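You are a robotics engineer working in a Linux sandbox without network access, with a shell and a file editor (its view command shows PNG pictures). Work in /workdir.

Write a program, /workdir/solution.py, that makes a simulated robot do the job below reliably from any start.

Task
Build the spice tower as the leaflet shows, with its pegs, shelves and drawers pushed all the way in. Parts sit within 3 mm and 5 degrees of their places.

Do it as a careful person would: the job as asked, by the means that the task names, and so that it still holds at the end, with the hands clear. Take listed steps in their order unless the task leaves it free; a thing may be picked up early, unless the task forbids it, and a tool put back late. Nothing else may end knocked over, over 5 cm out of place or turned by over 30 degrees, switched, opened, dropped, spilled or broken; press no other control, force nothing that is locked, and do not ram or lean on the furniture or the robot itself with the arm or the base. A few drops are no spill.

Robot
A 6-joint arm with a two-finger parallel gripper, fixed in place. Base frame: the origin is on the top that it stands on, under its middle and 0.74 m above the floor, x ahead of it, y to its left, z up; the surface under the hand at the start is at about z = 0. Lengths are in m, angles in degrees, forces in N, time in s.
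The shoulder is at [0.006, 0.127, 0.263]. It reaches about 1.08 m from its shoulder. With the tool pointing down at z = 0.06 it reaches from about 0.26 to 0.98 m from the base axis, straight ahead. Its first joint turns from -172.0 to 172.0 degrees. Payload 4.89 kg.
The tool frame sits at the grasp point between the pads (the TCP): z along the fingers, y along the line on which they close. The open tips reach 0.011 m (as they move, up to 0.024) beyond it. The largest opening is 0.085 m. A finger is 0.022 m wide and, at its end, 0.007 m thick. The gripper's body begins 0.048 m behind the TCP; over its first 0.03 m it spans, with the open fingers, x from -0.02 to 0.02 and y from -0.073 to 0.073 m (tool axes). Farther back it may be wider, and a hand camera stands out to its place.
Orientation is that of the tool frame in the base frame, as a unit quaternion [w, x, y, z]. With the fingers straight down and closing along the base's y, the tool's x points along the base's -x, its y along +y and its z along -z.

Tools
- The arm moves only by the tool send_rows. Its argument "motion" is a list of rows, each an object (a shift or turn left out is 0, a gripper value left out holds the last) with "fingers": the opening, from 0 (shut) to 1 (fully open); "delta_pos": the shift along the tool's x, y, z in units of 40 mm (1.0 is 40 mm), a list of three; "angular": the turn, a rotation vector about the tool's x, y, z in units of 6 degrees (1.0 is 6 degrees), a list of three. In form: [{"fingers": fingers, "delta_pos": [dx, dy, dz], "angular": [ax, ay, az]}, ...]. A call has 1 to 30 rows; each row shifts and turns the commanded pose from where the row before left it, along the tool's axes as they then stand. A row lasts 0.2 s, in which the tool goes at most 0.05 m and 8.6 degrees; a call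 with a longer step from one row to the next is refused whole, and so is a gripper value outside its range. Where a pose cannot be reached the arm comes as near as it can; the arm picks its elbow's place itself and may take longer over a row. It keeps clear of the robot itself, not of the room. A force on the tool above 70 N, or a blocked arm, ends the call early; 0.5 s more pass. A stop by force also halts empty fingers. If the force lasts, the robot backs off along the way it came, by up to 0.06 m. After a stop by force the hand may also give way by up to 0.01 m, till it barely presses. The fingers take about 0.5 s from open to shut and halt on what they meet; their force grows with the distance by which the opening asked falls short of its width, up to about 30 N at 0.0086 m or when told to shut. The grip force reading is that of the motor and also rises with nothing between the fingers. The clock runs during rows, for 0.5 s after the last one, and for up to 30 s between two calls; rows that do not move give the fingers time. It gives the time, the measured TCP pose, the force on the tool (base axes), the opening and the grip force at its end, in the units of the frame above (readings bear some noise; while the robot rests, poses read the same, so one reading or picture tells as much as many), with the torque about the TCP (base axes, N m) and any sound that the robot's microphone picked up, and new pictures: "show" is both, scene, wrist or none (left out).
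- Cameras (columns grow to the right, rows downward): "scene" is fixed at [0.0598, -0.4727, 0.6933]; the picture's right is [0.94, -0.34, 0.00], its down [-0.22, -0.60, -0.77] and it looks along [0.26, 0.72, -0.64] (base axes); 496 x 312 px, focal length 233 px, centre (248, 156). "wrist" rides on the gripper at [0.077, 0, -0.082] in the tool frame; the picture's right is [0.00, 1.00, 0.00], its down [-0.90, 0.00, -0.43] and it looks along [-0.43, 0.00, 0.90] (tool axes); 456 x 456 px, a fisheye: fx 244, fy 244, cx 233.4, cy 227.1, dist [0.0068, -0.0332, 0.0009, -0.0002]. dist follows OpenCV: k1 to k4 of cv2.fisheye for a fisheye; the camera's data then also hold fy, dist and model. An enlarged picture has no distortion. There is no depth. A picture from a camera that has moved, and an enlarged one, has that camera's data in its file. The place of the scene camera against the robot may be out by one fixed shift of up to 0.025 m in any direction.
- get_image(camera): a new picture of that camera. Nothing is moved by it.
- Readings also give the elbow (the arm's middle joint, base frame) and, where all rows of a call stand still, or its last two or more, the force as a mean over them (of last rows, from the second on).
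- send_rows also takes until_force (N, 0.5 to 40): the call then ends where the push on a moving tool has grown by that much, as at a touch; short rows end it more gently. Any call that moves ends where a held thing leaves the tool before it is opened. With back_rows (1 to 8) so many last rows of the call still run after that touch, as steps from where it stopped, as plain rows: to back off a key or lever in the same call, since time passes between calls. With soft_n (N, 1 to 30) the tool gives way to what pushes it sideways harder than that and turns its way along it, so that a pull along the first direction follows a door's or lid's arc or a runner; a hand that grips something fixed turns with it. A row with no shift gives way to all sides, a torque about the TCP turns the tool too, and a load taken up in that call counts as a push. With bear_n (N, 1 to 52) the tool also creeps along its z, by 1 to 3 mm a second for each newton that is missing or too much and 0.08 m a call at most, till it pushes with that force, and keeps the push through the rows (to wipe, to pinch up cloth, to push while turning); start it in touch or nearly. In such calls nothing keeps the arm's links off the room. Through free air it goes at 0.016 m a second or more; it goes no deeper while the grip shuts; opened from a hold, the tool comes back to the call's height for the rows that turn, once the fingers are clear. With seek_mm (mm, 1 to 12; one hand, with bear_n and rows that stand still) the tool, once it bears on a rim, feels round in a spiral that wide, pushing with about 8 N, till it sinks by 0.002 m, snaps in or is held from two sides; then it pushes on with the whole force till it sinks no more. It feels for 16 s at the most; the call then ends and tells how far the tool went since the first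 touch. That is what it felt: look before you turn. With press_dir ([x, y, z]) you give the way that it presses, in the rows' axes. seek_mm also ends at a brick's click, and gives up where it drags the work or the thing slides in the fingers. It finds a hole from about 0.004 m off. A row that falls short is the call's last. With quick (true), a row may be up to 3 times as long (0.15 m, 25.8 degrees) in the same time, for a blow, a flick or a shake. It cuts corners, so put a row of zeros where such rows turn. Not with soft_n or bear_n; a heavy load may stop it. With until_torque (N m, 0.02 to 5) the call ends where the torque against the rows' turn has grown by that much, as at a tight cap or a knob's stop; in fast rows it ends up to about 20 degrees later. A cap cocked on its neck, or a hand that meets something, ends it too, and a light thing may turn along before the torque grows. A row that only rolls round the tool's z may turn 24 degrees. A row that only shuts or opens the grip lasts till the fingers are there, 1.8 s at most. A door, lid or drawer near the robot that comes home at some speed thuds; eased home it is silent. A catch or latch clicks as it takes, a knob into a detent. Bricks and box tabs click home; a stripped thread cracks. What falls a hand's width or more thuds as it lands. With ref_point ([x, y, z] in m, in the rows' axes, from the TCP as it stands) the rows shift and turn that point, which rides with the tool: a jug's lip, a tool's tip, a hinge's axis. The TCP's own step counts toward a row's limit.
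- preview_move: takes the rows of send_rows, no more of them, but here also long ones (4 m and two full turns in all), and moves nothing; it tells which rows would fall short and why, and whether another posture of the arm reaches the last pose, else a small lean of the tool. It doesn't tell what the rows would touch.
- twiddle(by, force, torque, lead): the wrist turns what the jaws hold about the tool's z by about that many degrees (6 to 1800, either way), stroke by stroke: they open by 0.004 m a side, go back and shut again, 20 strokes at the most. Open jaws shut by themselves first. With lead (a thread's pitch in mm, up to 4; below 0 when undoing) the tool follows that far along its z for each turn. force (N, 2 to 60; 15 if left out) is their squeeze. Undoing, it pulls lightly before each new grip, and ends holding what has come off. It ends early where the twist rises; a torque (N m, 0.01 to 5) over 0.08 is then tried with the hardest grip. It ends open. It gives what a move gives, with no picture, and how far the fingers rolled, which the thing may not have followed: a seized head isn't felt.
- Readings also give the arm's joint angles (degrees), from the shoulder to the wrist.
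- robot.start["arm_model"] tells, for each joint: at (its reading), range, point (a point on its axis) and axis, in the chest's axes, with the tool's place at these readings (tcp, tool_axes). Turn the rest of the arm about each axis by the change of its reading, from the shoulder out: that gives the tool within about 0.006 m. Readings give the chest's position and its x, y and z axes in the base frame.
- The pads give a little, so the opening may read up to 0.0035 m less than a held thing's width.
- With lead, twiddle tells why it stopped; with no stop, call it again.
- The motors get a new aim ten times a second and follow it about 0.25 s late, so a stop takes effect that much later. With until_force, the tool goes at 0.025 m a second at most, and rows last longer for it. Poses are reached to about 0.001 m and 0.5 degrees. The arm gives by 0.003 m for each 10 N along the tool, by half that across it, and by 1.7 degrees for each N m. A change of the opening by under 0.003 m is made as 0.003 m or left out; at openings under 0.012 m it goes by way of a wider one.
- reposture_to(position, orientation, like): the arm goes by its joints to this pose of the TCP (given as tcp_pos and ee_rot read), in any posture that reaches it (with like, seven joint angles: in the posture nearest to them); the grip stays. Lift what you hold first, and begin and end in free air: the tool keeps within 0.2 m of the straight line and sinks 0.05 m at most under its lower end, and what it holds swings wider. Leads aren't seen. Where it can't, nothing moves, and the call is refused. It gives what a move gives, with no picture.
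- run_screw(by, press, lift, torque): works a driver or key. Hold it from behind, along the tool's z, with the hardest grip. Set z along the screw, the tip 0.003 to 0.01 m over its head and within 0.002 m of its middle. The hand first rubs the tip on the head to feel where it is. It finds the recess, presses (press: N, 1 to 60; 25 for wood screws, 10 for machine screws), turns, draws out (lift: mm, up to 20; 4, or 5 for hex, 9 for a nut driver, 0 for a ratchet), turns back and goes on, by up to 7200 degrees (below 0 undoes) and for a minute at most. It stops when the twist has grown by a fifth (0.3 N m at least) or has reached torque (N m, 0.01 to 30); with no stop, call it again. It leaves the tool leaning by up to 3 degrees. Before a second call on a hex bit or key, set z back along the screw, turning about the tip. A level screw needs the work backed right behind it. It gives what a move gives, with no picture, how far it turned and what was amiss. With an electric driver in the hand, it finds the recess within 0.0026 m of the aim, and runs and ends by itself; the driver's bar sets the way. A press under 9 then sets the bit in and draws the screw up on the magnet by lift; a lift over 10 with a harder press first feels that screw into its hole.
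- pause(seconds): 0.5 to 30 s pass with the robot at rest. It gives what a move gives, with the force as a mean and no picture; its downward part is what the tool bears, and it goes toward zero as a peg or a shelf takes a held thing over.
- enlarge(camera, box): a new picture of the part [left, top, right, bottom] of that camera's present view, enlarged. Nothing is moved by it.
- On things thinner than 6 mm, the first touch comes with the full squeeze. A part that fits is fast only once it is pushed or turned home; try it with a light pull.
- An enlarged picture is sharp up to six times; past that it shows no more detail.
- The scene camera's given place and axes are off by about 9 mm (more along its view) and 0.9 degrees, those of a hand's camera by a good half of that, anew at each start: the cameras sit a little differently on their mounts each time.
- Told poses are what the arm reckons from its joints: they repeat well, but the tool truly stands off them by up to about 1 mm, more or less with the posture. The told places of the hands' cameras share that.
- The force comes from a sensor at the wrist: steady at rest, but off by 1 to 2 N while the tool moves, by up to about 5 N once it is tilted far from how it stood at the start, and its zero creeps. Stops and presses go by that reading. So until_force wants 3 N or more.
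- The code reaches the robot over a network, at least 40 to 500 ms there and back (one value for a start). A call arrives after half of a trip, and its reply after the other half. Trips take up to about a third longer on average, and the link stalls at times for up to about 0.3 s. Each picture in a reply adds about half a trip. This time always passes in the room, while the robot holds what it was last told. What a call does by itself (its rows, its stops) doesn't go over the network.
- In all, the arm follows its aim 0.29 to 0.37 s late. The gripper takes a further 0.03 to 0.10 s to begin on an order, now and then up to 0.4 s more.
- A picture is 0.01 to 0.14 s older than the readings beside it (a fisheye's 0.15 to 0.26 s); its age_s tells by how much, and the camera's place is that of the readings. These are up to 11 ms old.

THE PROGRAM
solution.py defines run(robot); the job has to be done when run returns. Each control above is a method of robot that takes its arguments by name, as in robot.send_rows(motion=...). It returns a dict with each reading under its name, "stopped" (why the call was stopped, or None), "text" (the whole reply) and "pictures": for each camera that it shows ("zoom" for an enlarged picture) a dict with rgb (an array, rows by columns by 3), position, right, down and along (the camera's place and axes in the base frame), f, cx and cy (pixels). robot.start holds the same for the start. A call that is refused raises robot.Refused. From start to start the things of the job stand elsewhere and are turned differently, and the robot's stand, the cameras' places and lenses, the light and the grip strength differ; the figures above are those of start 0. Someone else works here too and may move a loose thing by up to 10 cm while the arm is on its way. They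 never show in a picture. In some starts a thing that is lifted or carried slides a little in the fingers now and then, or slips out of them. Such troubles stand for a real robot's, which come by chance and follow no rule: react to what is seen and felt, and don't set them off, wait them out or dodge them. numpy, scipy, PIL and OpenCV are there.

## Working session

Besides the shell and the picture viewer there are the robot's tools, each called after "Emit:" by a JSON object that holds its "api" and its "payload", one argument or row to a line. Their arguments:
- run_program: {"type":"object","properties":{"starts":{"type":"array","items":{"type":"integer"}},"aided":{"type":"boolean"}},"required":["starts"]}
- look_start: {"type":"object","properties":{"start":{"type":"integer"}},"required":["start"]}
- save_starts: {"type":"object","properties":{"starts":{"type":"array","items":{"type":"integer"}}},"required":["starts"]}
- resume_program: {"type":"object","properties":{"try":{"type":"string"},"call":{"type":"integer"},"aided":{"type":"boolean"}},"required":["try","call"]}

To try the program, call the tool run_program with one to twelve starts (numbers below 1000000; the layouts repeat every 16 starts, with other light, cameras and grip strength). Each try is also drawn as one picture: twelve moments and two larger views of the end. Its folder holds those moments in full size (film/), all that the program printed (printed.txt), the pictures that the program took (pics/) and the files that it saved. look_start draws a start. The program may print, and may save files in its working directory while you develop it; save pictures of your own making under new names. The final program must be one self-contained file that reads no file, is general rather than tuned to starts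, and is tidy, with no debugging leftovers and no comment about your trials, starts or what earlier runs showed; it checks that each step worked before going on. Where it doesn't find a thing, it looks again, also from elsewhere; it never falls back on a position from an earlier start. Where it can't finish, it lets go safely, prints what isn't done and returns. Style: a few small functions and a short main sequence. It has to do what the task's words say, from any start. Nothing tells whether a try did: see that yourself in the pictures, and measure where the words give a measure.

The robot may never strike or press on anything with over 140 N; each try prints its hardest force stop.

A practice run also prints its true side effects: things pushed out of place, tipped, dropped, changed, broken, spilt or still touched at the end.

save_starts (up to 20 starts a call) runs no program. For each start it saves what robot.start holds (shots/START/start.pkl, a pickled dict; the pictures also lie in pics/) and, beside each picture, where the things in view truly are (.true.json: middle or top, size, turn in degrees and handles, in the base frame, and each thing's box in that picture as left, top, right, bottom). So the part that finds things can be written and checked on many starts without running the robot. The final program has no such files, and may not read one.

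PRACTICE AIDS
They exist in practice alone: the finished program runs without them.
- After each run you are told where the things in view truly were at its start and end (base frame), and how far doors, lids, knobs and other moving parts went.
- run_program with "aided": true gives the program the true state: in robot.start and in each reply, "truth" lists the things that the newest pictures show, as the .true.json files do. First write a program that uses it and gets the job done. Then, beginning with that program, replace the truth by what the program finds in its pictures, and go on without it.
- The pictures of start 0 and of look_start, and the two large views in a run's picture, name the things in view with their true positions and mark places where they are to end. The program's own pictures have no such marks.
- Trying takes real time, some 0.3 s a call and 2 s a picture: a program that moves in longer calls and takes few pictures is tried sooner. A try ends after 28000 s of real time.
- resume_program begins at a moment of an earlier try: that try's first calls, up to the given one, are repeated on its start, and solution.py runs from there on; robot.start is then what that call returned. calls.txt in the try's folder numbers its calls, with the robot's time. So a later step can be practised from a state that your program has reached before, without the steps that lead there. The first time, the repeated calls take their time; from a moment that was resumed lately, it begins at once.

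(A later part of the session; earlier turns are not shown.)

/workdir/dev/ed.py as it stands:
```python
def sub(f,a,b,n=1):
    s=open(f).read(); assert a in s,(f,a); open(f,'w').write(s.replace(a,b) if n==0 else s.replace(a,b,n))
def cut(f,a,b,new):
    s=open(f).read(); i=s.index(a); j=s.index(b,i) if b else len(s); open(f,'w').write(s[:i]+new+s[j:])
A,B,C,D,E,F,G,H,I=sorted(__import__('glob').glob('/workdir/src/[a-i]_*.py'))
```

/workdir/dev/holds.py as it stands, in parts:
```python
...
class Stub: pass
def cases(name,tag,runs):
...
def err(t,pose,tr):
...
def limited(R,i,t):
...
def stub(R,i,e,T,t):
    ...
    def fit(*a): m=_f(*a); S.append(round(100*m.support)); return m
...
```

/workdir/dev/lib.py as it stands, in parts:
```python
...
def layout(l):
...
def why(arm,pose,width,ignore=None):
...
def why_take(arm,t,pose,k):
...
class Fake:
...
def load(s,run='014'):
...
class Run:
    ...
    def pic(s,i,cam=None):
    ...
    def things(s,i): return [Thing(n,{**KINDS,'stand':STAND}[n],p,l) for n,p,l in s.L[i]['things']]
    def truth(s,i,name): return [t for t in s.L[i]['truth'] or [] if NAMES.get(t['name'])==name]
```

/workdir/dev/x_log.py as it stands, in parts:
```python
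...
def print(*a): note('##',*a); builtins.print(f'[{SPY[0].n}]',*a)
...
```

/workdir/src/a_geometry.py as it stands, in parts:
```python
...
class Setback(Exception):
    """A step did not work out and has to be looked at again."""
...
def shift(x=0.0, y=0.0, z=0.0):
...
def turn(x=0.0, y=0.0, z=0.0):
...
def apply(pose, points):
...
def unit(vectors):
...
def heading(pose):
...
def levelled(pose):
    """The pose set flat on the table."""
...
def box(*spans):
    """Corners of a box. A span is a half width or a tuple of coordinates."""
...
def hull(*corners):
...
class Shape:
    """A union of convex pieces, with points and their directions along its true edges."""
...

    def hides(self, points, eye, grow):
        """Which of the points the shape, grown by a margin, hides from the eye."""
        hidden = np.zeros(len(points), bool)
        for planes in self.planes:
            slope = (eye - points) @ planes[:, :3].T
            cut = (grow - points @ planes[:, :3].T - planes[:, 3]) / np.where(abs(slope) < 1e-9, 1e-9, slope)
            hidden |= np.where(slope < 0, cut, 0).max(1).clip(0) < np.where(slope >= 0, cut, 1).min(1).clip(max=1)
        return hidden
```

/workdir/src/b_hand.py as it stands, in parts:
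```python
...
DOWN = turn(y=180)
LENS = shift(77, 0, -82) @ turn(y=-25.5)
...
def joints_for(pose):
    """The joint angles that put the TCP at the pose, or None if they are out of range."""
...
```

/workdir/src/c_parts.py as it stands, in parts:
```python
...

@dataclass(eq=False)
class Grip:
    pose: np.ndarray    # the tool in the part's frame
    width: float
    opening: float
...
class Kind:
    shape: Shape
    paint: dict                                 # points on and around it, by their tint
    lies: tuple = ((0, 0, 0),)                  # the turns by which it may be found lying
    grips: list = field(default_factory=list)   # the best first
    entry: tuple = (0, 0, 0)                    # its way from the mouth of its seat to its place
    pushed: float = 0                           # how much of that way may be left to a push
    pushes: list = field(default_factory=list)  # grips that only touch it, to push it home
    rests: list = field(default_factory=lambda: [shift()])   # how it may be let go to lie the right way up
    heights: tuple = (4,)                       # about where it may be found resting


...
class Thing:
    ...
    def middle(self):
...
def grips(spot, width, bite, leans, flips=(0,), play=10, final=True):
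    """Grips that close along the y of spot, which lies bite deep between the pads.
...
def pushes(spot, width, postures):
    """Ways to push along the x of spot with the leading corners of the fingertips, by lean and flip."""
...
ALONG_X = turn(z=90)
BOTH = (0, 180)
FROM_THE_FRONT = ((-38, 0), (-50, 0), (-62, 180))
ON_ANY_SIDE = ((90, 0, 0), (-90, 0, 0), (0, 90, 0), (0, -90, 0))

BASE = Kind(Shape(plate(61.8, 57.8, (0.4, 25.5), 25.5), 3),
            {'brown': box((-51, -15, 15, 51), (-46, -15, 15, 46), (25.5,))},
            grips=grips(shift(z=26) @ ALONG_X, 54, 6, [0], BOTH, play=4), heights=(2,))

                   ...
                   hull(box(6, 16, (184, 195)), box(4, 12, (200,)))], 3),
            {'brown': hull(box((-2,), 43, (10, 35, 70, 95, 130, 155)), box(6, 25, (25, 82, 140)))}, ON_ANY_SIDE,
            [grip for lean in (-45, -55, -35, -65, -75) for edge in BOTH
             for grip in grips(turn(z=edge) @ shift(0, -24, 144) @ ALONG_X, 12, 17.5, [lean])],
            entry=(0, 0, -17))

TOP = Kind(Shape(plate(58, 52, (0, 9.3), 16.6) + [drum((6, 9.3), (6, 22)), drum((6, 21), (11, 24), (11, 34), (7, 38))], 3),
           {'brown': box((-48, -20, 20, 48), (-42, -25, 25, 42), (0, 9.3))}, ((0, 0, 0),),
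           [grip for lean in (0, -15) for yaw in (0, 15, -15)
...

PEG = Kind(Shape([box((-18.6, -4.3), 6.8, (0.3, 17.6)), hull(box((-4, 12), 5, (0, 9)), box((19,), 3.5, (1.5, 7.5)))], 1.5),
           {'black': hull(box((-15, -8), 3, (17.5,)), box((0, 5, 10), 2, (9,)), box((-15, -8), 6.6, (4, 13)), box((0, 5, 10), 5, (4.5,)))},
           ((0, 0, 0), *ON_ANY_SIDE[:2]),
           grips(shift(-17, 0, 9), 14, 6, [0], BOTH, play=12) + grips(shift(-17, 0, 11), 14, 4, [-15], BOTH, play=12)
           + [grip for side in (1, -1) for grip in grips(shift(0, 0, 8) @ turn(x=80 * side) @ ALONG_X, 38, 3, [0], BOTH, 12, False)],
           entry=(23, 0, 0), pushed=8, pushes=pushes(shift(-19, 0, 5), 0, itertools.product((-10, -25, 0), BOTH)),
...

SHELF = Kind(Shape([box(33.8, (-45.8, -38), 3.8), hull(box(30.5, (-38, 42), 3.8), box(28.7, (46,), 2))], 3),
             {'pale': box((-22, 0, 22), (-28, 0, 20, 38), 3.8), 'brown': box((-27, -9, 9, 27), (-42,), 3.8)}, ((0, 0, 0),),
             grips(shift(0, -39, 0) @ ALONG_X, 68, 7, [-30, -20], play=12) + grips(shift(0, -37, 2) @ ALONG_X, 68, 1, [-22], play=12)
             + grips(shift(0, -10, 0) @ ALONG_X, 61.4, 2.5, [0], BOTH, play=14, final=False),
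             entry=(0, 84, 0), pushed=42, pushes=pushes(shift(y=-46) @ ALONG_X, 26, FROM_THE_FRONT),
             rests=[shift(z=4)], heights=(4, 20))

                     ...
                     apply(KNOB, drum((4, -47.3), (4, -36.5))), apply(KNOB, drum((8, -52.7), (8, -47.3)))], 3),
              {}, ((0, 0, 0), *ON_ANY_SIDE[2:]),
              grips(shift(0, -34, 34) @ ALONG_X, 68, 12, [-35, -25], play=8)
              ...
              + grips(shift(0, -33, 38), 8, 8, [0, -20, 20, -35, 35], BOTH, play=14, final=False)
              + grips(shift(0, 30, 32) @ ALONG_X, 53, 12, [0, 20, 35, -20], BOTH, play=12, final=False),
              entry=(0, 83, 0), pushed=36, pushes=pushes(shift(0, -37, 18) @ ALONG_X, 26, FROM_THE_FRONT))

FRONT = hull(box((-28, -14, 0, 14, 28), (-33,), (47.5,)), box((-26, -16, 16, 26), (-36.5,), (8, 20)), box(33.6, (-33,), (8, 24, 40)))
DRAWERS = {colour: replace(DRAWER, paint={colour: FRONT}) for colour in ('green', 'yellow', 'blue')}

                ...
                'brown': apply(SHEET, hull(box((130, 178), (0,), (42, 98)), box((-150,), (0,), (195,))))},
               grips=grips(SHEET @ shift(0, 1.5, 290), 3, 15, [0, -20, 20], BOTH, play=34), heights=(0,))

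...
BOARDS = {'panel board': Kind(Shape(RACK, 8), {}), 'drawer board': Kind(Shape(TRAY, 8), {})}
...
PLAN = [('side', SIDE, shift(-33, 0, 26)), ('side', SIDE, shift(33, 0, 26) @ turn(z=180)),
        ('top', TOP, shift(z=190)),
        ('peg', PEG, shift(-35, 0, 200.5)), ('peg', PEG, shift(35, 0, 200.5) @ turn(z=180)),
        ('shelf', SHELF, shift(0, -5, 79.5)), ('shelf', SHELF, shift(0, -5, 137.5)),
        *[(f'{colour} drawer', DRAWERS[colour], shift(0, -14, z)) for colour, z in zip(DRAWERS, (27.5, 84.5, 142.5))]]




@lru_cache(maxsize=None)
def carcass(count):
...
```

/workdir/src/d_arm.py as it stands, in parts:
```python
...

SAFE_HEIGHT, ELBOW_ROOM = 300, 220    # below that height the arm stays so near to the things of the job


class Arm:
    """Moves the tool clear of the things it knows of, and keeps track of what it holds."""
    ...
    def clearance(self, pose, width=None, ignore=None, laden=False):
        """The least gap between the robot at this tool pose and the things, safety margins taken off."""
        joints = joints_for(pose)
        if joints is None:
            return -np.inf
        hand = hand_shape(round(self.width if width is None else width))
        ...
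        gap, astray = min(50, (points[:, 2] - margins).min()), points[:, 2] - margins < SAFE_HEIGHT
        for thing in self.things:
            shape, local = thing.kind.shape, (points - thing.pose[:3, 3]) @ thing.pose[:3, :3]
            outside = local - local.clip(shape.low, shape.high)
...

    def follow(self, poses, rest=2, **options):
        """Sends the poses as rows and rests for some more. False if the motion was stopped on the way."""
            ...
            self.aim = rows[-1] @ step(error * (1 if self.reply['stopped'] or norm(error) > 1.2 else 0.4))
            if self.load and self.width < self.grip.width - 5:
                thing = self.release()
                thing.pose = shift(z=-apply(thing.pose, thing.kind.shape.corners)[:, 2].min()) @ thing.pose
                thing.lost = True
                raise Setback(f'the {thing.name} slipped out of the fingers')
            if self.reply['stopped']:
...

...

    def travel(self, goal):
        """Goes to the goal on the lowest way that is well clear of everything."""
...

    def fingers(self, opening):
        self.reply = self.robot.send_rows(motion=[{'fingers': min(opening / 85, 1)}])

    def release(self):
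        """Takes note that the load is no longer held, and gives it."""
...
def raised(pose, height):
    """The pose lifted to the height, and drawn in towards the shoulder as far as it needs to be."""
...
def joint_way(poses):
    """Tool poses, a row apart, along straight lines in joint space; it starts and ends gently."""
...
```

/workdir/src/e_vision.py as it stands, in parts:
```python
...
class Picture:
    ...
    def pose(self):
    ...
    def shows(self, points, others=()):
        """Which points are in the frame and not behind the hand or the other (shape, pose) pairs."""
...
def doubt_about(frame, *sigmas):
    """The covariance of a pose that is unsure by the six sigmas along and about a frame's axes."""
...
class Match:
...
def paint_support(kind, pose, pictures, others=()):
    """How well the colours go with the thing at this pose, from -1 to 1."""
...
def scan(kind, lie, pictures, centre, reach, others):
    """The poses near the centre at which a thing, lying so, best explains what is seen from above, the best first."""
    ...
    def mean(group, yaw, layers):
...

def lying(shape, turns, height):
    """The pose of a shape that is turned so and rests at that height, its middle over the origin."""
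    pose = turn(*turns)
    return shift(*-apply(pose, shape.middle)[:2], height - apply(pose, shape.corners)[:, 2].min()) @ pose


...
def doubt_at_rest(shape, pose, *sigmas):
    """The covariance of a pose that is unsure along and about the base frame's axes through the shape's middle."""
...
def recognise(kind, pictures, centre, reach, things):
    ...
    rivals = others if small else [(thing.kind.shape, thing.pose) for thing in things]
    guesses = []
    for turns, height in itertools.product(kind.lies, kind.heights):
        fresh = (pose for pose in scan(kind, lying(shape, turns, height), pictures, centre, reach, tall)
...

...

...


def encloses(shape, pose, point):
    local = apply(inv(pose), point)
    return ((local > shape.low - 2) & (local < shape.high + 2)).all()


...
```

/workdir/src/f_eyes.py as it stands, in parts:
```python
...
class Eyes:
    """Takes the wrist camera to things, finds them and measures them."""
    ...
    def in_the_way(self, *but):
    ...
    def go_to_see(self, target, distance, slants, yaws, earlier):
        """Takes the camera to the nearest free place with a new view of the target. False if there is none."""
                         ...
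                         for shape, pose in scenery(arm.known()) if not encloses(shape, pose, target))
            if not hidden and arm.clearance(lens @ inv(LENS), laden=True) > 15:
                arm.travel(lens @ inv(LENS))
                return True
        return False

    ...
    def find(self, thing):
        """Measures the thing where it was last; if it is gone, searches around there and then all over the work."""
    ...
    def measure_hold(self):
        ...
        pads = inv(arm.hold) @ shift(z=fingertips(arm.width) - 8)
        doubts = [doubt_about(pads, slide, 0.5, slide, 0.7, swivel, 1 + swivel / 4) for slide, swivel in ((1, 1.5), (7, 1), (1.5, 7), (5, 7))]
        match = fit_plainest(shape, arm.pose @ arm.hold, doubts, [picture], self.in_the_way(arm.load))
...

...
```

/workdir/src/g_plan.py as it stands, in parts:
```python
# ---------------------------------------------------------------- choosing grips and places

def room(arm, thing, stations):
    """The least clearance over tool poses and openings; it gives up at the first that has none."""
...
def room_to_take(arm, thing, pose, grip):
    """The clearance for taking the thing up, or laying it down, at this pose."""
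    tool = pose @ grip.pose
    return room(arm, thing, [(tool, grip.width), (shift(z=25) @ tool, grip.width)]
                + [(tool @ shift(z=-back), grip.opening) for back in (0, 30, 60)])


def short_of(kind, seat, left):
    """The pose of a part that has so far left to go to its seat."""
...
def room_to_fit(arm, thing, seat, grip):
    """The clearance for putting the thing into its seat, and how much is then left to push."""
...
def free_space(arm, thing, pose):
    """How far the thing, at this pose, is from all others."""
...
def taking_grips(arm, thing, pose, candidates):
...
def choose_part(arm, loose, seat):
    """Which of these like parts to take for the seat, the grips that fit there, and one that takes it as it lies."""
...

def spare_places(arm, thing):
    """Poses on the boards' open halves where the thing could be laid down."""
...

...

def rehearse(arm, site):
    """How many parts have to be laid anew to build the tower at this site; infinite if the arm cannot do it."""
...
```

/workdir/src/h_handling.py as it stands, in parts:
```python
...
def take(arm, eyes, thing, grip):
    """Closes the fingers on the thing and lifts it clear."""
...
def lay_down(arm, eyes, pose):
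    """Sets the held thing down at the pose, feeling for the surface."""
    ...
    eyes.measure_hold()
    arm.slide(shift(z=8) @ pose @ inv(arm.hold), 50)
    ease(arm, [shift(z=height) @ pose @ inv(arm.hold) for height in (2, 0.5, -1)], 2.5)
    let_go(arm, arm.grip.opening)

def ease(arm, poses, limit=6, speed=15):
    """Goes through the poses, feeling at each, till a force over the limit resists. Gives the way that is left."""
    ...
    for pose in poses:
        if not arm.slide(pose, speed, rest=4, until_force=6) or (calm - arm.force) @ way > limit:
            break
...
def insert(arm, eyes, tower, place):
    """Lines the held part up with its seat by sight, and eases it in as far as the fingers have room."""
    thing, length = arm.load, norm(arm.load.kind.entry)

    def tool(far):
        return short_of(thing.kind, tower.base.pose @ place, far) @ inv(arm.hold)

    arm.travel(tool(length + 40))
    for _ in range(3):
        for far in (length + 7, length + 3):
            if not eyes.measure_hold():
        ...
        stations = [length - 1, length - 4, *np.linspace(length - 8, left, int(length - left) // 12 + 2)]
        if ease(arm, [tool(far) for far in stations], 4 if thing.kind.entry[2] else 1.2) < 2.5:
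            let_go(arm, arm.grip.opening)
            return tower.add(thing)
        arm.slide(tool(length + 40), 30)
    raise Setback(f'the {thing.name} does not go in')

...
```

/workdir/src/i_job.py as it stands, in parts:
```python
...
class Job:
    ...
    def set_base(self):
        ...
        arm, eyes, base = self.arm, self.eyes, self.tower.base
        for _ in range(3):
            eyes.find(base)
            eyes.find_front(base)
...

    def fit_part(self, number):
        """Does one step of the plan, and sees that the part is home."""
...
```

View /workdir/view/a.png

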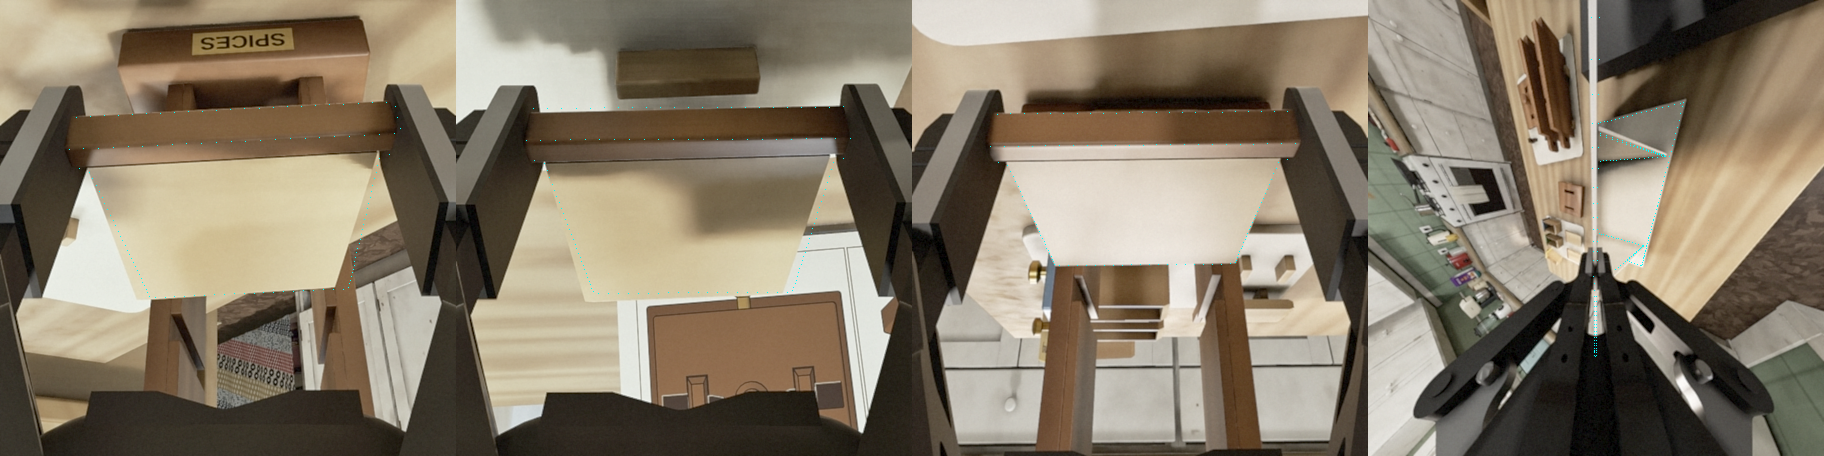

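```bash
cd /workdir && python - <<'E'
exec(open('dev/ed.py').read())
sub(F,"""[doubt_about(pads, slide, 0.5, slide, 0.7, swivel, 1 + swivel / 4) for slide, swivel in ((1, 1.5), (7, 1), (1.5, 7), (5, 7))]""",
"""[doubt_about(pads, slide, 0.5, slide, cocked, swivel, cocked)
                  for slide, swivel, cocked in ((1, 1.5, 0.8), (7, 1, 0.8), (1.5, 3, 3), (1.5, 7, 1), (5, 7, 2))]""")
E
RUNS="017_start4 017_start9 019_start0 019_start1 019_start5 019_start9 019_start10 019_start14"; (for k in side leaflet; do for t in measure_hold confirm; do echo "-- $k $t"; python dev/holds.py $k $t $RUNS | tail -n 4; done; done) > /tmp/a.txt & (for k in shelf; do for t in measure_hold confirm; do echo "-- $k $t"; python dev/holds.py $k $t $RUNS; done; done) > /tmp/b.txt; wait; cat /tmp/a.txt /tmp/b.txt; cat dev/spots.py
```

```text
-- side measure_hold
019_start14 76 True [32, 33, 31, 33, 32] [-3.2  1.   3.8 -5.2]
66 support pct [23.  32.5 48.  54. ] err [1.  1.4 5. ]
-- side confirm
019_start14 77 False [11] [-2.1  0.6  8.9 -0.2]
019_start14 78 False [16] [-0.9  0.5  8.7  0. ]
32 support pct [11.  26.1 49.  52.9] err [1.1 1.7 9.1]
-- leaflet measure_hold
019_start14 20 True [29, 43, 32, 32, 43] [-4.   2.8  6.7 -0.2]
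019_start14 139 True [25, 44, 28, 27, 45] [-2.5  2.2  9.4 -0.7]
019_start14 140 True [23, 45, 26, 26, 43] [-3.5  2.3  6.8 -0.2]
18 support pct [13.  37.  38.5 44.3] err [ 6.  10.2 57.1]
-- leaflet confirm
019_start14 18 True [35] [-3.9  0.8  1.3  0.6]
019_start14 137 True [31] [-3.5  2.6 -2.2 -0.6]
019_start14 138 True [30] [-4.3  0.4 -1.6 -0.1]
21 support pct [ 3. 30. 34. 37.] err [ 4.7  6.1 52.7]
-- shelf measure_hold
30 support pct [29.  31.9 42.5 46. ] err [0.6 1.  1.3]
-- shelf confirm
017_start4 145 True [26] [-0.1  0.2  0.1  3.5]
017_start4 146 True [30] [0.3 0.7 0.1 3.5]
017_start4 161 False [13] [-0.9 -0.5  0.9  3.3]
017_start4 162 False [7] [-0.8 -0.3  0.9  3.1]
017_start4 177 False [8] [-1.8 -2.9  1.8  3. ]
13 support pct [ 7.   9.  41.  50.8] err [0.7 1.4 3.9]
"replays the logged close looks: spots.py run..."
exec(open('/workdir/dev/lib.py').read())
import re
def cases(run):
    R=Run(run); seen={}
    for line in open(f'/workdir/runs/{run}/log.txt'):
        m=re.match(r'\[\d+ p(\d+) t\d+\]\s+spot (.+?) (True|False) \[.*?\] \[(.*?)\]',line)
        if not m or m[2]=='leaflet': continue
        i=int(m[1]); name=m[2]; place=np.array(m[4].split(),float); idx=[k for k in (i-1,i) if R.L[k]['tag']=='spot']
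        key=(name,*(place//30)); seen[key]=seen.get(key,0)+1
        if seen[key]>2 or not idx: continue
        T=[t for t in R.things(i) if not t.lost]
        tr=[t for k in idx for t in R.truth(k,name) if abs(np.array(t['centre'])*1000-place)[:2].max()<48 and not any(u.name==name and norm(u.middle-np.array(t['centre'])*1000)<15 for u in T)]
        yield R,idx,name,place,T,tr[0] if tr else None
if __name__=='__main__':
  for run in sys.argv[1:]:
    good={}; bad={}
    for R,idx,name,place,T,tr in cases(run):
        P=[R.pic(k) for k in idx]; kind=KINDS[name]; r=recognise(kind,P,place,45,T)
        if not r:
            if tr: good.setdefault(name,[]).append(f'NONE@{idx[-1]}')
            continue
        pt=paint_support(kind,r[0][1],P,scenery(T)); s=f"{r[0][0]*100:.0f}/{pt*10:.0f}"
        if tr:
            d=norm(apply(r[0][1],kind.shape.middle)-np.array(tr['centre'])*1000); dt=abs(np.degrees(np.arccos(r[0][1][2,2].clip(-1,1)))-tr['tilt'])
            good.setdefault(name,[]).append(s+(f'(d{d:.0f} t{dt:.0f}@{idx[-1]})' if d>3.5 or dt>2.2 else ''))
        else: bad.setdefault(name,[]).append(s)
    print(run,'TRUE',' | '.join(k[:6]+' '+' '.join(v) for k,v in good.items()),'\n   FALSE',' | '.join(k[:6]+' '+' '.join(sorted(v,key=lambda s:-int(s.split('/')[0]))[:6]) for k,v in bad.items()))
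```

```bash
cd /workdir && cat > dev/w20.py <<'E'
exec(open('/workdir/dev/lib.py').read())
np.set_printoptions(precision=0,suppress=True,linewidth=200)
for d in sys.argv[1:]:
    R=Run(d); T=R.things(len(R.L)-1); arm=Arm(Fake(0)); arm.things=T
    base=[t for t in T if t.name=='base'][0]; board=[t for t in T if t.name=='panel board'][0]
    print(d,'base',base.pose[:2,3],round(heading(base.pose)),'board',board.pose[:2,3],round(heading(board.pose)))
    for t in T:
        if t.name=='peg' and t.pose[2,3]<100:
            print('  peg',t.middle,'on board',apply(inv(board.pose),t.middle),'x',t.pose[:3,0]*100,'z',t.pose[:3,2]*100,[why_take(arm,t,t.pose,g) for g in PEG.grips])
            for k in (3,4): print('    fit',k,[round(room_to_fit(arm,t,base.pose@PLAN[k][2],g)[0],1) for g in PEG.grips[:4]])
E
python dev/w20.py 019_start0 019_start1 019_start9 019_start10; python - <<'E'
exec(open('/workdir/dev/lib.py').read())
np.set_printoptions(precision=0,suppress=True,linewidth=200)
for l in range(16):
    T=layout(l); b=[t for t in T if t.name=='panel board'][0]
    print(l,*[f"{t.name}{apply(inv(b.pose),t.middle)} {heading(inv(b.pose)@t.pose):.0f}" for t in T if t.name in('peg','top')])
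E
```

```text
019_start0 base [713. -47.] -44 board [ 494. -187.] 38
  peg [ 616. -109.    6.] on board [145. -13.   6.] x [-50.  87.  -0.] z [87. 50. -0.] ['0:table-65', '0:table-65', '0:ik[(3, 0)]', '0:ik[(3, 0)]', '0:ik[(2, 126), (3, 0)]', '0:ik[(2, 126), (3, 0)]', '0:top-31,side-18,side-4', '0:top-31,side-18,side-7']
    fit 3 [np.float64(-0.9), np.float64(-0.9), np.float64(-0.5), np.float64(-0.5)]
    fit 4 [np.float64(3.7), np.float64(3.7), np.float64(4.0), np.float64(4.0)]
019_start1 base [ 448. -501.] -19 board [ 430. -742.] 93
  peg [ 487. -638.   16.] on board [101. -62.  16.] x [   2. -100.    0.] z [ -0.   0. 100.] ['0:top-12,side-4,side-13', '0:top-12,side-4,side-5', '0:top-54,side-39,side-34,peg-32', '0:top-54,side-39,side-34,peg-32', '0:ik[(5, 10)]', '0:ik[(5, 10)]', '0:ik[(3, 0)]', '0:ik[(3, 0)]']
    fit 3 [np.float64(-0.9), np.float64(-0.9), np.float64(-0.5), np.float64(-0.5)]
    fit 4 [np.float64(3.7), np.float64(3.7), np.float64(4.0), np.float64(4.0)]
019_start9 base [ 489. -448.] 3 board [ 481. -691.] 90
  peg [ 515. -625.    9.] on board [ 65. -33.   9.] x [64. 77. -0.] z [  0.  -0. 100.] ['0:panel board-4', '0:panel board-4', '0:panel board-4', '0:panel board-4', '0:ik[(3, 0), (6, 177)]', '0:ik[(3, 0)]', '0:ik[(6, 173)]', '0:table-115']
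    fit 3 [np.float64(3.6), np.float64(3.6), np.float64(4.0), np.float64(4.0)]
    fit 4 [np.float64(3.8), np.float64(3.8), np.float64(4.0), np.float64(4.0)]
  peg [ 510. -535.    7.] on board [155. -28.   7.] x [-62.  79.  -0.] z [79. 62.  0.] ['0:ik[(5, 169)]', '0:ik[(5, 169)]', '0:ik[(3, 0)]', '0:ik[(3, 0)]', '0:ik[(2, 123), (3, 0), (4, 302)]', '0:ik[(2, 123), (3, 0), (4, 302)]', '0:base-3,top-39,side-24,side-30', '0:base-3,top-39,side-24,side-30']
    fit 3 [np.float64(3.6), np.float64(3.6), np.float64(4.0), np.float64(4.0)]
    fit 4 [np.float64(3.8), np.float64(3.8), np.float64(4.0), np.float64(4.0)]
019_start10 base [ 445. -492.] -1 board [ 419. -740.] 92
  peg [ 467. -611.   15.] on board [128. -52.  15.] x [  3. -96.  28.] z [ 1. 28. 96.] ['0:top-52,side-32,side-50,peg-26', '0:top-52,side-32,side-50,peg-26', '0:top-59,side-13,side-55,peg-19', '0:top-59,side-13,side-55,peg-19', '0:ik[(5, 11)]', '0:ik[(5, 11)]', '0:ik[(3, 0)]', '0:ik[(3, 0), (6, -175)]']
    fit 3 [np.float64(-0.9), np.float64(-0.9), np.float64(-0.5), np.float64(-0.5)]
    fit 4 [np.float64(3.8), np.float64(3.8), np.float64(4.0), np.float64(4.0)]
0 peg[143. -15.   7.] 79 peg[ 48. -24.  17.] -29 top[-81. -57.  27.] -66
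1 peg[ 37. -41.  17.] 47 peg[102. -63.  17.] 180 top[-95. -95.  27.] -124
2 peg[145.  60.  13.] 14 peg[ 95. -42.  17.] -113 top[-98. -63.  27.] 136
3 peg[141.  26.   7.] 94 peg[111. -73.  17.] 134 top[ -74. -105.   27.] 29
4 peg[ 24. -35.  17.] -159 peg[118. -74.  17.] 117 top[ -64. -102.   27.] -87
5 peg[60. -3. 17.] 73 peg[ 44. -97.  17.] 91 top[-49. -61.  27.] 0
6 peg[87. -4. 17.] 168 peg[128. -88.  17.] -19 top[-38. -96.  27.] -34
7 peg[ 52. -19.  17.] -160 peg[  39. -100.   17.] -99 top[-57. -86.  27.] 176
8 peg[115. -54.  17.] -73 peg[153.  -3.   7.] 18 top[-50. -60.  27.] 0
9 peg[155. -29.   7.] 36 peg[ 64. -35.  17.] -38 top[-50. -60.  27.] 0
10 peg[128. -53.  16.] -179 peg[ 77. -86.  17.] -180 top[-35. -58.  27.] -86
11 peg[112. -39.  17.] 119 peg[ 42. -34.  17.] 150 top[-73. -72.  27.] 33
12 peg[104. -23.  17.] -95 peg[ 19. -85.  17.] -66 top[-75. -66.  27.] -103
13 peg[ 53. -39.  17.] 121 peg[123. -72.  17.] -69 top[ -80. -103.   27.] -148
14 peg[136. -90.   9.] -100 peg[ 77. -85.  17.] 180 top[-96. -70.  27.] 85
15 peg[76. -2. 17.] -17 peg[110. -89.  17.] -95 top[-36. -75.  27.] 179
```

```bash
cd /workdir && cat > dev/w21.py <<'E'
exec(open('/workdir/dev/lib.py').read())
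np.set_printoptions(precision=0,suppress=True,linewidth=200)
R=Run('019_start5'); e=R.L[196]; print(e['tag'],e['w'])
arm=Arm(Fake(5)); arm.things=R.things(196); arm.aim=e['aim']; arm.reply=dict(arm.reply,grip_width=e['w']/1000)
print(arm.aim[:3,3],joints_for(arm.aim),arm.clearance(arm.aim))
for h in (100,170,240,310,380,450): 
    w=joint_way([arm.aim,raised(arm.aim,h)]); print(h,joints_for(raised(arm.aim,h)),[why(arm,p,26) for p in w])
for d in ('019_start9','019_start14'):
    R=Run(d); print(open(f'runs/{d}/calls.txt').read().count('\n'))
E
python dev/w21.py; grep -n "left the tool" runs/019_start9/calls.txt | cut -c1-300 | head; sed -n '196,199p' runs/019_start9/calls.txt | cut -c1-250
```

```text
inspect 26.4
[ 255. -363.  253.] [-104.  -21.  153.  153.   53.  -58.] 16.749442798843432
100 [-104.  -21.  153.  153.   53.  -58.] ['', '', '']
170 [-104.  -21.  153.  153.   53.  -58.] ['', '', '']
240 [-104.  -21.  153.  153.   53.  -58.] ['', '', '']
310 [-104.  -29.  146.  138.   53.  -58.] ['', '', '', '']
380 [-104.  -35.  137.  124.   53.  -58.] ['', '', '', '', '', '']
450 [-104.  -36.  128.  112.   53.  -58.] ['', '', '', '', '', '', '']
254
399
196 443.0 s send_rows
197 443.1 s enlarge
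198 444.9 s send_rows
199 447.9 s send_rows
```

```bash
cd /workdir && cat >> dev/w21.py <<'E'
arm.reply=dict(arm.reply,tcp_pos=arm.aim[:3,3]/1000)
eyes=Eyes(Arm(Fake(5))); eyes.arm=arm
def travel(goal):
    print('goal',goal[:3,3],joints_for(goal))
    for h in (0,310,380,450,520):
        w=joint_way([arm.aim,raised(arm.aim,h),raised(goal,h),goal]); print(h,joints_for(raised(goal,h)),[why(arm,p,26) for p in w])
arm.travel=travel
base=[t for t in arm.things if t.name=='base'][0]; y=[t for t in arm.things if t.name=='yellow drawer'][0]
print(base.pose[:3,3],heading(base.pose))
R=Run('019_start5')
eyes.go_to_see(apply(y.pose,[0,-50,24]),270,(55,45,65,35),heading(base.pose)+90+np.arange(-40,41,20),[R.pic(196)])
E
python dev/w21.py | tail -7
```

```text
[ 404. -432.   -0.] -89.81095070724389
goal [ 236. -470.  253.] [-102.   11.  110.   96.   56. -130.]
0 [-102.   11.  110.   96.   56. -130.] ['', '', '', 'stand-1', '', '', '', '', '', '', '']
310 [-102.    8.  105.   87.   56. -130.] ['', '', '', '', 'stand-1', '', '', '', '', '', '', '', '', '']
380 [-102.    5.   97.   77.   56. -130.] ['', '', '', '', '', '', 'stand-2', '', '', '', '', '', '', '', '', '', '']
450 [-102.    4.   88.   67.   56. -130.] ['', '', '', '', '', '', '', '', 'stand-1', '', '', '', '', '', '', '', '', '', '', '', '']
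520 [-102.    4.   78.   56.   56. -130.] ['', '', '', '', '', '', '', '', '', '', 'stand-1', '', '', '', '', '', '', '', '', '', '', '', '', '']
```

```bash
cd /workdir && cat > dev/h4.py <<'E'
exec(open('/workdir/dev/holds.py').read())
RUNS="017_start4 019_start0 019_start1 019_start5 019_start9 019_start10 019_start14".split()
D={'confirm':[],'measure_hold':[],'spot':[]}
for tag in ('confirm','measure_hold'):
    for d,i,R,e,T,t,tr in cases('peg',tag,RUNS):
        x=err(t,t.pose,tr)
        if norm(x[:3])<5: D[tag].append(([limited(R,i,t)],shift(z=-x[2]-0.6)@t.pose,tr,stub(R,i,e,T,t)[1].in_the_way(t)))
for d in RUNS:
    R=Run(d)
    for i,e in enumerate(R.L[:-2]):
        if e['tag']=='spot' and R.L[i+1]['tag']=='spot':
            new=[t for t in R.things(i+2) if t.name=='peg' and not t.lost and not any(u.name=='peg' and not u.lost and norm(u.middle-t.middle)<1e-6 for u in R.things(i))]
            if new and R.truth(i,'peg') and all(R.pic(k).shows(new[0].middle[None])[0] for k in (i,i+1)):
                x=err(new[0],new[0].pose,R.truth(i,'peg'))
                if norm(x[:3])<5: D['spot'].append(([R.pic(i),R.pic(i+1)],shift(z=-x[2]-0.6)@new[0].pose,R.truth(i,'peg'),[]))
print({k:len(v) for k,v in D.items()})
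def test(name,pieces):
    s=Shape(pieces,1.5); out=[]
    for tag,L in D.items():
        r=[]
        for P,pose,tr,oth in L[::2]:
            m=fit(s,pose,doubt_at_rest(s,pose,2,2,2,.7,.7,1.5),P,oth); u=min(tr,key=lambda u:norm(np.array(u['centre'])*1000-apply(m.pose,[0,0,9])))
            r.append([100*m.support,*(apply(m.pose,[0,0,9])-np.array(u['centre'])*1000)@levelled(pose)[:3,:3]])
        r=np.array(r); out.append(f"{tag[:4]} s{r[:,0].mean():.0f}/{r[:,0].min():.0f} x{r[:,1].mean():.1f}±{r[:,1].std():.1f} z{r[:,3].mean():.1f}±{r[:,3].std():.1f}")
    print(name,' | '.join(out))
def peg(x0=-18.6,x1=-4.3,w=6.8,z0=.3,z1=17.6,sw=5,sh=9,ts=12,tw=3.5,t0=1.5,t1=7.5):
    return [box((x0,x1),w,(z0,z1)),hull(box((x1,ts),sw,(0,sh)),box((19,),tw,(t0,t1)))]
if len(sys.argv)<2:
  for k in [{},dict(w=6.5),dict(w=7),dict(x0=-18.3),dict(x1=-4.7),dict(z1=17.2),dict(z0=.8),dict(sw=4.8),dict(sh=9.5),dict(sh=8.5),dict(ts=13),dict(ts=11),dict(tw=3.2),dict(t1=7),dict(t1=8)]: test(k,peg(**k))
E
time python dev/h4.py
```

```text
{'confirm': 45, 'measure_hold': 37, 'spot': 30}
{} conf s36/30 x0.4±0.6 z-0.4±0.3 | meas s34/19 x0.5±0.6 z-0.6±0.2 | spot s46/37 x0.1±0.6 z-1.0±0.4
{'w': 6.5} conf s37/31 x0.2±0.7 z-0.3±0.3 | meas s33/23 x0.5±0.6 z-0.7±0.2 | spot s46/38 x0.0±0.7 z-1.0±0.4
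{'w': 7} conf s38/33 x0.5±0.5 z-0.7±0.2 | meas s33/18 x0.5±0.6 z-0.7±0.2 | spot s46/37 x0.1±0.6 z-1.1±0.4
{'x0': -18.3} conf s39/31 x0.3±0.6 z-0.5±0.3 | meas s33/10 x0.4±0.7 z-0.6±0.2 | spot s45/38 x-0.0±0.7 z-1.0±0.3
{'x1': -4.7} conf s36/29 x0.4±0.5 z-0.4±0.4 | meas s33/18 x0.4±0.5 z-0.6±0.3 | spot s45/38 x0.2±0.7 z-1.1±0.4
{'z1': 17.2} conf s34/26 x0.5±0.5 z-0.3±0.3 | meas s33/18 x0.5±0.6 z-0.5±0.2 | spot s46/36 x0.1±0.7 z-1.0±0.4
{'z0': 0.8} conf s38/33 x0.2±0.6 z-0.6±0.2 | meas s34/19 x0.3±0.7 z-0.7±0.2 | spot s46/36 x0.0±0.7 z-1.1±0.4
{'sw': 4.8} conf s36/28 x0.4±0.6 z-0.4±0.2 | meas s34/23 x0.4±0.6 z-0.6±0.2 | spot s46/38 x0.1±0.6 z-1.1±0.4
{'sh': 9.5} conf s36/29 x0.4±0.6 z-0.4±0.2 | meas s32/15 x0.5±0.7 z-0.7±0.2 | spot s46/36 x0.1±0.6 z-1.2±0.4
{'sh': 8.5} conf s35/27 x0.4±0.6 z-0.4±0.3 | meas s35/21 x0.4±0.6 z-0.6±0.2 | spot s46/36 x0.1±0.7 z-0.9±0.4
{'ts': 13} conf s36/28 x0.4±0.6 z-0.4±0.3 | meas s34/19 x0.5±0.6 z-0.7±0.2 | spot s46/38 x0.0±0.7 z-1.0±0.4
{'ts': 11} conf s35/26 x0.4±0.6 z-0.4±0.3 | meas s34/20 x0.5±0.6 z-0.6±0.2 | spot s46/37 x0.1±0.6 z-1.0±0.4
{'tw': 3.2} conf s39/30 x0.4±0.6 z-0.4±0.2 | meas s33/19 x0.5±0.7 z-0.6±0.2 | spot s47/39 x0.1±0.6 z-1.0±0.4
{'t1': 7} conf s41/31 x0.4±0.6 z-0.4±0.2 | meas s34/23 x0.4±0.6 z-0.6±0.2 | spot s47/37 x0.1±0.6 z-1.0±0.4
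{'t1': 8} conf s32/22 x0.4±0.6 z-0.4±0.2 | meas s33/19 x0.4±0.6 z-0.6±0.2 | spot s46/37 x0.1±0.7 z-1.1±0.4
real	0m37.258s
user	0m36.226s
sys	0m1.870s
```

```bash
cd /workdir && python - <<'E'
exec(open('dev/ed.py').read())
# ---- kit
sub(C,"""    lies: tuple = ((0, 0, 0),)                  # the turns by which it may be found lying
""","""    lies: tuple = (shift(),)                    # the turns by which it may lie, the usual first
""")
cut(C,"    rests: list","\n\n@dataclass(eq=False)\nclass Thing","""    drops: tuple = ((0, 0),)                    # the heights and tilts at which it may be let go
    floors: tuple = (0, 8)                      # the heights of what it may lie on
""")
sub(C,"ON_ANY_SIDE = ((90, 0, 0), (-90, 0, 0), (0, 90, 0), (0, -90, 0))\n","ROLLED, PITCHED = (turn(x=90), turn(x=-90)), (turn(y=90), turn(y=-90))\n")
sub(C,"BOTH, play=4), heights=(2,))","BOTH, play=4))")
sub(C,"(25, 82, 140)))}, ON_ANY_SIDE,","(25, 82, 140)))}, ROLLED + PITCHED,")
sub(C,"""@ ALONG_X, 12, 17.5, [lean])],
""","""@ ALONG_X, 12, 17.5, [lean])]
            + [grip for face in BOTH for grip in grips(turn(z=face) @ shift(2.5, 0, 183), 32, 0, [60], BOTH, play=14)
               + grips(turn(z=face) @ shift(4.5, 0, 183), 32, 0, [45], BOTH, play=14)
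               + grips(turn(z=face) @ shift(0, 0, -14), 50, 2, [100], BOTH, play=12, final=False)],
""")
sub(C,"(0, 9.3))}, ((0, 0, 0),),","(0, 9.3))}, (shift(),),")
cut(C,"PEG = Kind(","\nSHELF = Kind(","""ALL_LEANS = np.arange(-180, 180, 22.5)
PEG = Kind(Shape([box((-18.4, -4.3), 6.8, (0.5, 17.6)), hull(box((-4.3, 12), 5, (0, 9)), box((19,), 3.3, (2, 7)))], 1.5),
           {'black': hull(box((-15, -8), 3, (0.5, 17.6)), box((0, 5, 10), 2, (0, 9)), box((-15, -8), 6.8, (4, 13)),
                          box((0, 5, 10), 5, (4.5,)), box((19,), 1, (4.5,)))},
           (shift(), *ROLLED, turn(y=-90), turn(x=180), turn(y=24) @ turn(x=180)),
           [grip for x, z, bite, lean in ((-17, 9, 6, 0), (-17, 11, 4, -15), (-15, 11, 3, -30), (-14, 12, 3, -45))
            for grip in grips(shift(x, 0, z), 14, bite, [lean], BOTH, play=12)]
           + grips(shift(-11.5, 0, 9), 14, -1, ALL_LEANS, BOTH, play=12, final=False)
           + grips(shift(-11.5, 0, 9) @ turn(x=90), 18, 0, ALL_LEANS, BOTH, play=12, final=False)
           + grips(shift(0, 0, 4.5) @ ALONG_X, 38, 2, ALL_LEANS, BOTH, play=12, final=False),
           entry=(23, 0, 0), pushed=8, pushes=pushes(shift(-19, 0, 5), 0, itertools.product((-10, -25, 0), BOTH)),
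           drops=tuple(itertools.product((0, 4, 8), (0, 20, -20))))
""")
sub(C,"(-42,), 3.8)}, ((0, 0, 0),),","(-42,), 3.8)}, (shift(),),")
sub(C,"""FROM_THE_FRONT),
             rests=[shift(z=4)], heights=(4, 20))""","""FROM_THE_FRONT), floors=(0, 8, 20))""")
sub(C,"{}, ((0, 0, 0), *ON_ANY_SIDE[2:]),","{}, (shift(), turn(x=-90), *PITCHED, turn(y=180)),")
sub(C,"""[0, 20, 35, -20], BOTH, play=12, final=False),
""","""[0, 20, 35, -20], BOTH, play=12, final=False)
              + [grip for roll, reach, width in ((0, 10, 68), (90, 20, 47.5), (-90, 20, 47.5), (180, 10, 68))
                 for grip in grips(shift(0, -33, 24) @ turn(y=roll) @ shift(z=reach) @ ALONG_X, width, 8,
                                   [-45, -30, -60, 0, -90], BOTH, play=12, final=False)],
""")
sub(C,"(-33,), (47.5,)), box((-26","(-33,), (0.3, 47.5)), box((-26")
sub(C,"heights=(0,)","floors=(0,)",0)
sub(C,"27.5, 84.5, 142.5))]]\n\n\n\n\n","27.5, 84.5, 142.5))]]\n\n\n")
# ---- vision
sub(E,'''def lying(shape, turns, height):
    """The pose of a shape that is turned so and rests at that height, its middle over the origin."""
    pose = turn(*turns)
    return shift(*-apply(pose, shape.middle)[:2], height - apply(pose, shape.corners)[:, 2].min()) @ pose
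''','''def lying(shape, lie, height):
    """The pose of a shape that is turned so and rests at that height, its middle over the origin."""
    return shape.set_on(shift(*-apply(lie, shape.middle)) @ lie, height)
''')
sub(A,"""    def hides(self""",'''    def foot(self, pose):
        return apply(pose, self.corners)[:, 2].min()

    def set_on(self, pose, height):
        """The pose moved up or down till its lowest point is at the height."""
        return shift(z=height - self.foot(pose)) @ pose

    def hides(self''')
cut(E,"    guesses = []\n    for turns","\n\ndef encloses",'''
    def rated(guess, odds, sigmas):
        match = fit(shape, guess, doubt_at_rest(shape, guess, *sigmas), pictures, others)
        return match.support + 0.25 * min(paint_support(kind, match.pose, pictures, others), 0.3) + odds, match.pose, odds

    level = []
    for rank, lie in enumerate(kind.lies):
        fresh = (pose for pose in scan(kind, lying(shape, lie, np.mean(kind.floors)), pictures, centre, reach, tall)
                 if not any(encloses(*rival, apply(pose, shape.middle)) for rival in rivals))
        level += [rated(guess, -0.005 * rank, (3, 3, 5, 0.5, 0.5, 3) if small else (6, 6, 1, 0.2, 0.2, 3))
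                  for guess in itertools.islice(fresh, 2 + 5 // (1 + rank))]
    matches = sorted(level, key=lambda match: -match[0])
    for _, pose, odds in matches[:4] if small else []:
        floor = min(kind.floors, key=lambda height: abs(height - shape.foot(pose)))
        matches += [rated(shape.set_on(pose, floor - 0.4), odds + 0.02, (1, 1, 0.3, 0.5, 0.5, 1)),
                    rated(pose, odds - 0.03, (4, 4, 4, 7, 7, 4))]
    return [match[:2] for match in sorted(matches, key=lambda match: -match[0])]
''')
# ---- arm
sub(D,"""            if self.load and self.width < self.grip.width - 5:
                thing = self.release()
                thing.pose = shift(z=-apply(thing.pose, thing.kind.shape.corners)[:, 2].min()) @ thing.pose
                thing.lost = True
""","""            if self.load and (self.width < 1.5 or 'left the tool' in (self.reply['stopped'] or '')):
                thing = self.release()
                thing.pose, thing.lost = thing.kind.shape.set_on(thing.pose, 0), True
""")
cut(D,"    def travel(self","    def fingers",'''    def way_to(self, goal):
        """The lowest way to the goal that is well clear of everything, else the clearest; None if there is none."""
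        enough = min(self.clearance(self.aim, laden=True), self.clearance(goal, laden=True), 33) - 3
        best, best_gap = None, min(enough, 0)
        for height, detour in [(height, []) for height in (0, 100, 170, 240, 310, 380, 450, 520)] + [(380, [HUB]), (520, [HUB])]:
            way = joint_way([self.aim, raised(self.aim, height), *detour, raised(goal, height), goal])
            gap = min((self.clearance(pose, laden=True) for pose in way), default=-np.inf)
            if gap > best_gap + 8 * (bool(detour) and best is not None):
                best, best_gap = way, gap
            if gap >= enough:
                break
        return best

    def travel(self, goal, way=None):
        way = way or self.way_to(goal)
        if not way:
            raise Setback('there is no clear way for the arm')
        if not self.follow(way):
            raise Setback(f"the arm was stopped on its way: {self.reply['stopped']}")

''')
sub(D,"things of the job\n","things of the job\nHUB = shift(520, -150, 520) @ turn(z=-15) @ DOWN\n")
sub(D,"""        for thing in self.things:
            shape, local""","""        if gap < -5:
            return gap
        for thing in self.things:
            shape, local""")
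sub(F,"""            if not hidden and arm.clearance(lens @ inv(LENS), laden=True) > 15:
                arm.travel(lens @ inv(LENS))
""","""            tool = lens @ inv(LENS)
            if not hidden and arm.clearance(tool, laden=True) > 15 and (way := arm.way_to(tool)):
                arm.travel(tool, way)
""")
# ---- plan
sub(G,"""    tool = pose @ grip.pose
    return room(""","""    tool = pose @ grip.pose
    if tool[2, 2] > -0.35:
        return -np.inf
    return room(""")
cut(G,"def spare_places","def rehearse",'''def spare_poses(arm, thing):
    """Poses in which the thing could lie by itself: on the boards' open halves, or about where it is."""
    shape = thing.kind.shape
    spots = [board.pose @ shift(x, -55, 8) for board in arm.things if board.name in BOARDS for x in (0, 55, -55)]
    spots.append(shift(*thing.middle[:2], shape.foot(thing.pose)))
    poses = (spot @ turn(z=yaw) @ lying(shape, lie, 0) for lie in thing.kind.lies for spot in spots for yaw in range(0, 360, 30))
    return [pose for pose in poses if free_space(arm, thing, shift(z=12) @ pose) > 10]


def lettings_go(arm, thing, poses, candidates):
    """Grips, each with a pose in which it can let the thing go so that it settles in one of these poses."""
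    shape = thing.kind.shape
    for (lift, tilt), pose, grip in itertools.product(thing.kind.drops, poses, candidates):
        if (pose @ grip.pose)[2, 2] < 0:
            pivot = shift(*shape.middle)
            tilted = shape.set_on(pose @ pivot @ turn(*tilt * grip.pose[:3, 1]) @ inv(pivot), shape.foot(pose) + lift)
            if room_to_take(arm, thing, tilted, grip) > 0:
                yield grip, tilted


def regrip_plan(arm, thing, fitting):
    """A grip and a pose to let the part go in, on the shortest way to its being taken for fitting; None if there is none."""
    takers = sorted(taking_grips(arm, thing, thing.pose, thing.kind.grips), key=lambda grip: round((thing.pose @ grip.pose)[2, 2], 1))
    poses, useful = spare_poses(arm, thing), fitting
    for _ in range(3 if takers else 0):
        goals = [pose for pose in poses if any(taking_grips(arm, thing, pose, useful))]
        for plan in lettings_go(arm, thing, goals, takers):
            return plan
        useful = [grip for grip in thing.kind.grips if any(lettings_go(arm, thing, goals, [grip]))]


''')
sub(G,"# ---------------------------------------------------------------- choosing","\n\n# ---------------------------------------------------------------- choosing")
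# ---- handling
sub(H,"""    arm.slide(shift(z=8) @ pose @ inv(arm.hold), 50)
    ease(""","""    arm.slide(shift(z=12) @ pose @ inv(arm.hold), 50)
    ease(""")
sub(H,"until_force=6)","until_force=max(6, limit + 2))")
sub(H,"def ease(arm, poses, limit=6,","def ease(arm, poses, limit=4,")
sub(H,"""    thing, length = arm.load, norm(arm.load.kind.entry)

    def tool(far):
        return short_of(thing.kind, tower.base.pose @ place, far) @ inv(arm.hold)

    arm.travel(tool(length + 40))
    for _ in range(3):
""","""    thing, length, aside = arm.load, norm(arm.load.kind.entry), np.zeros(3)
    closing = arm.grip.pose[:3, 1]
    unsure = unit(np.cross(thing.kind.entry, closing))

    def tool(far):
        return short_of(thing.kind, tower.base.pose @ place, far) @ shift(*aside) @ inv(arm.hold)

    arm.travel(tool(length + 40))
    for aside in (aside, 1.3 * unsure, -1.3 * unsure, closing, -closing):
""")
sub(H,"4 if thing.kind.entry[2] else 1.2","8 if thing.kind.entry[2] else 1.2")
sub(H,"        arm.slide(tool(length + 40), 30)\n    raise","        arm.slide(tool(length + 12), 30)\n    arm.slide(tool(length + 40), 30)\n    raise")
# ---- job
cut(I,"        for _ in range(3):\n            for thing in loose:","    def fit_part",'''        for _ in range(5):
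            for thing in loose:
                if thing.lost:
                    eyes.find(thing)
            thing, fitting, grip = choose_part(arm, loose, seat)
            if grip:
                take(arm, eyes, thing, grip)
                return thing
            for thing in loose:
                plan, thing.lost = regrip_plan(arm, thing, fitting), True
                if plan:
                    take(arm, eyes, thing, plan[0])
                    lay_down(arm, eyes, plan[1])
                    break
        raise Setback(f'the {name} cannot be taken the right way')

''')
E
cat dev/t8.py
```

```text
exec(open('/workdir/dev/lib.py').read())
for l in map(int,sys.argv[1:]):
    arm=Arm(Fake(l)); T=layout(l); T.sort(key=lambda t:t.name!='panel board'); arm.things+=T; g={t.name:t for t in T}; t0=time.time(); out=[]
    home=g['leaflet'].pose
    for d in (0,60,-60,100,-100,140,-140,180,-180):
        if not hinders(arm,g['leaflet'],home@shift(d)): break
    g['leaflet'].pose=home@shift(d)
    out.append(f'leaf {d}'); b=g['base']
    out.append(f"stay {rehearse(arm,b.pose)} {workable(arm,b.pose,3)}")
    try:
        k,site=choose_site(arm,b); out.append(f"site {between(b.pose,site)[[0,1,5]].round()} regrips {rehearse(arm,site)} rel {between(g['panel board'].pose,site)[[0,1,5]].round()}")
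    except Setback as e: out.append(str(e))
    print(l,*out,round(time.time()-t0),sep=' | ',flush=True)
```

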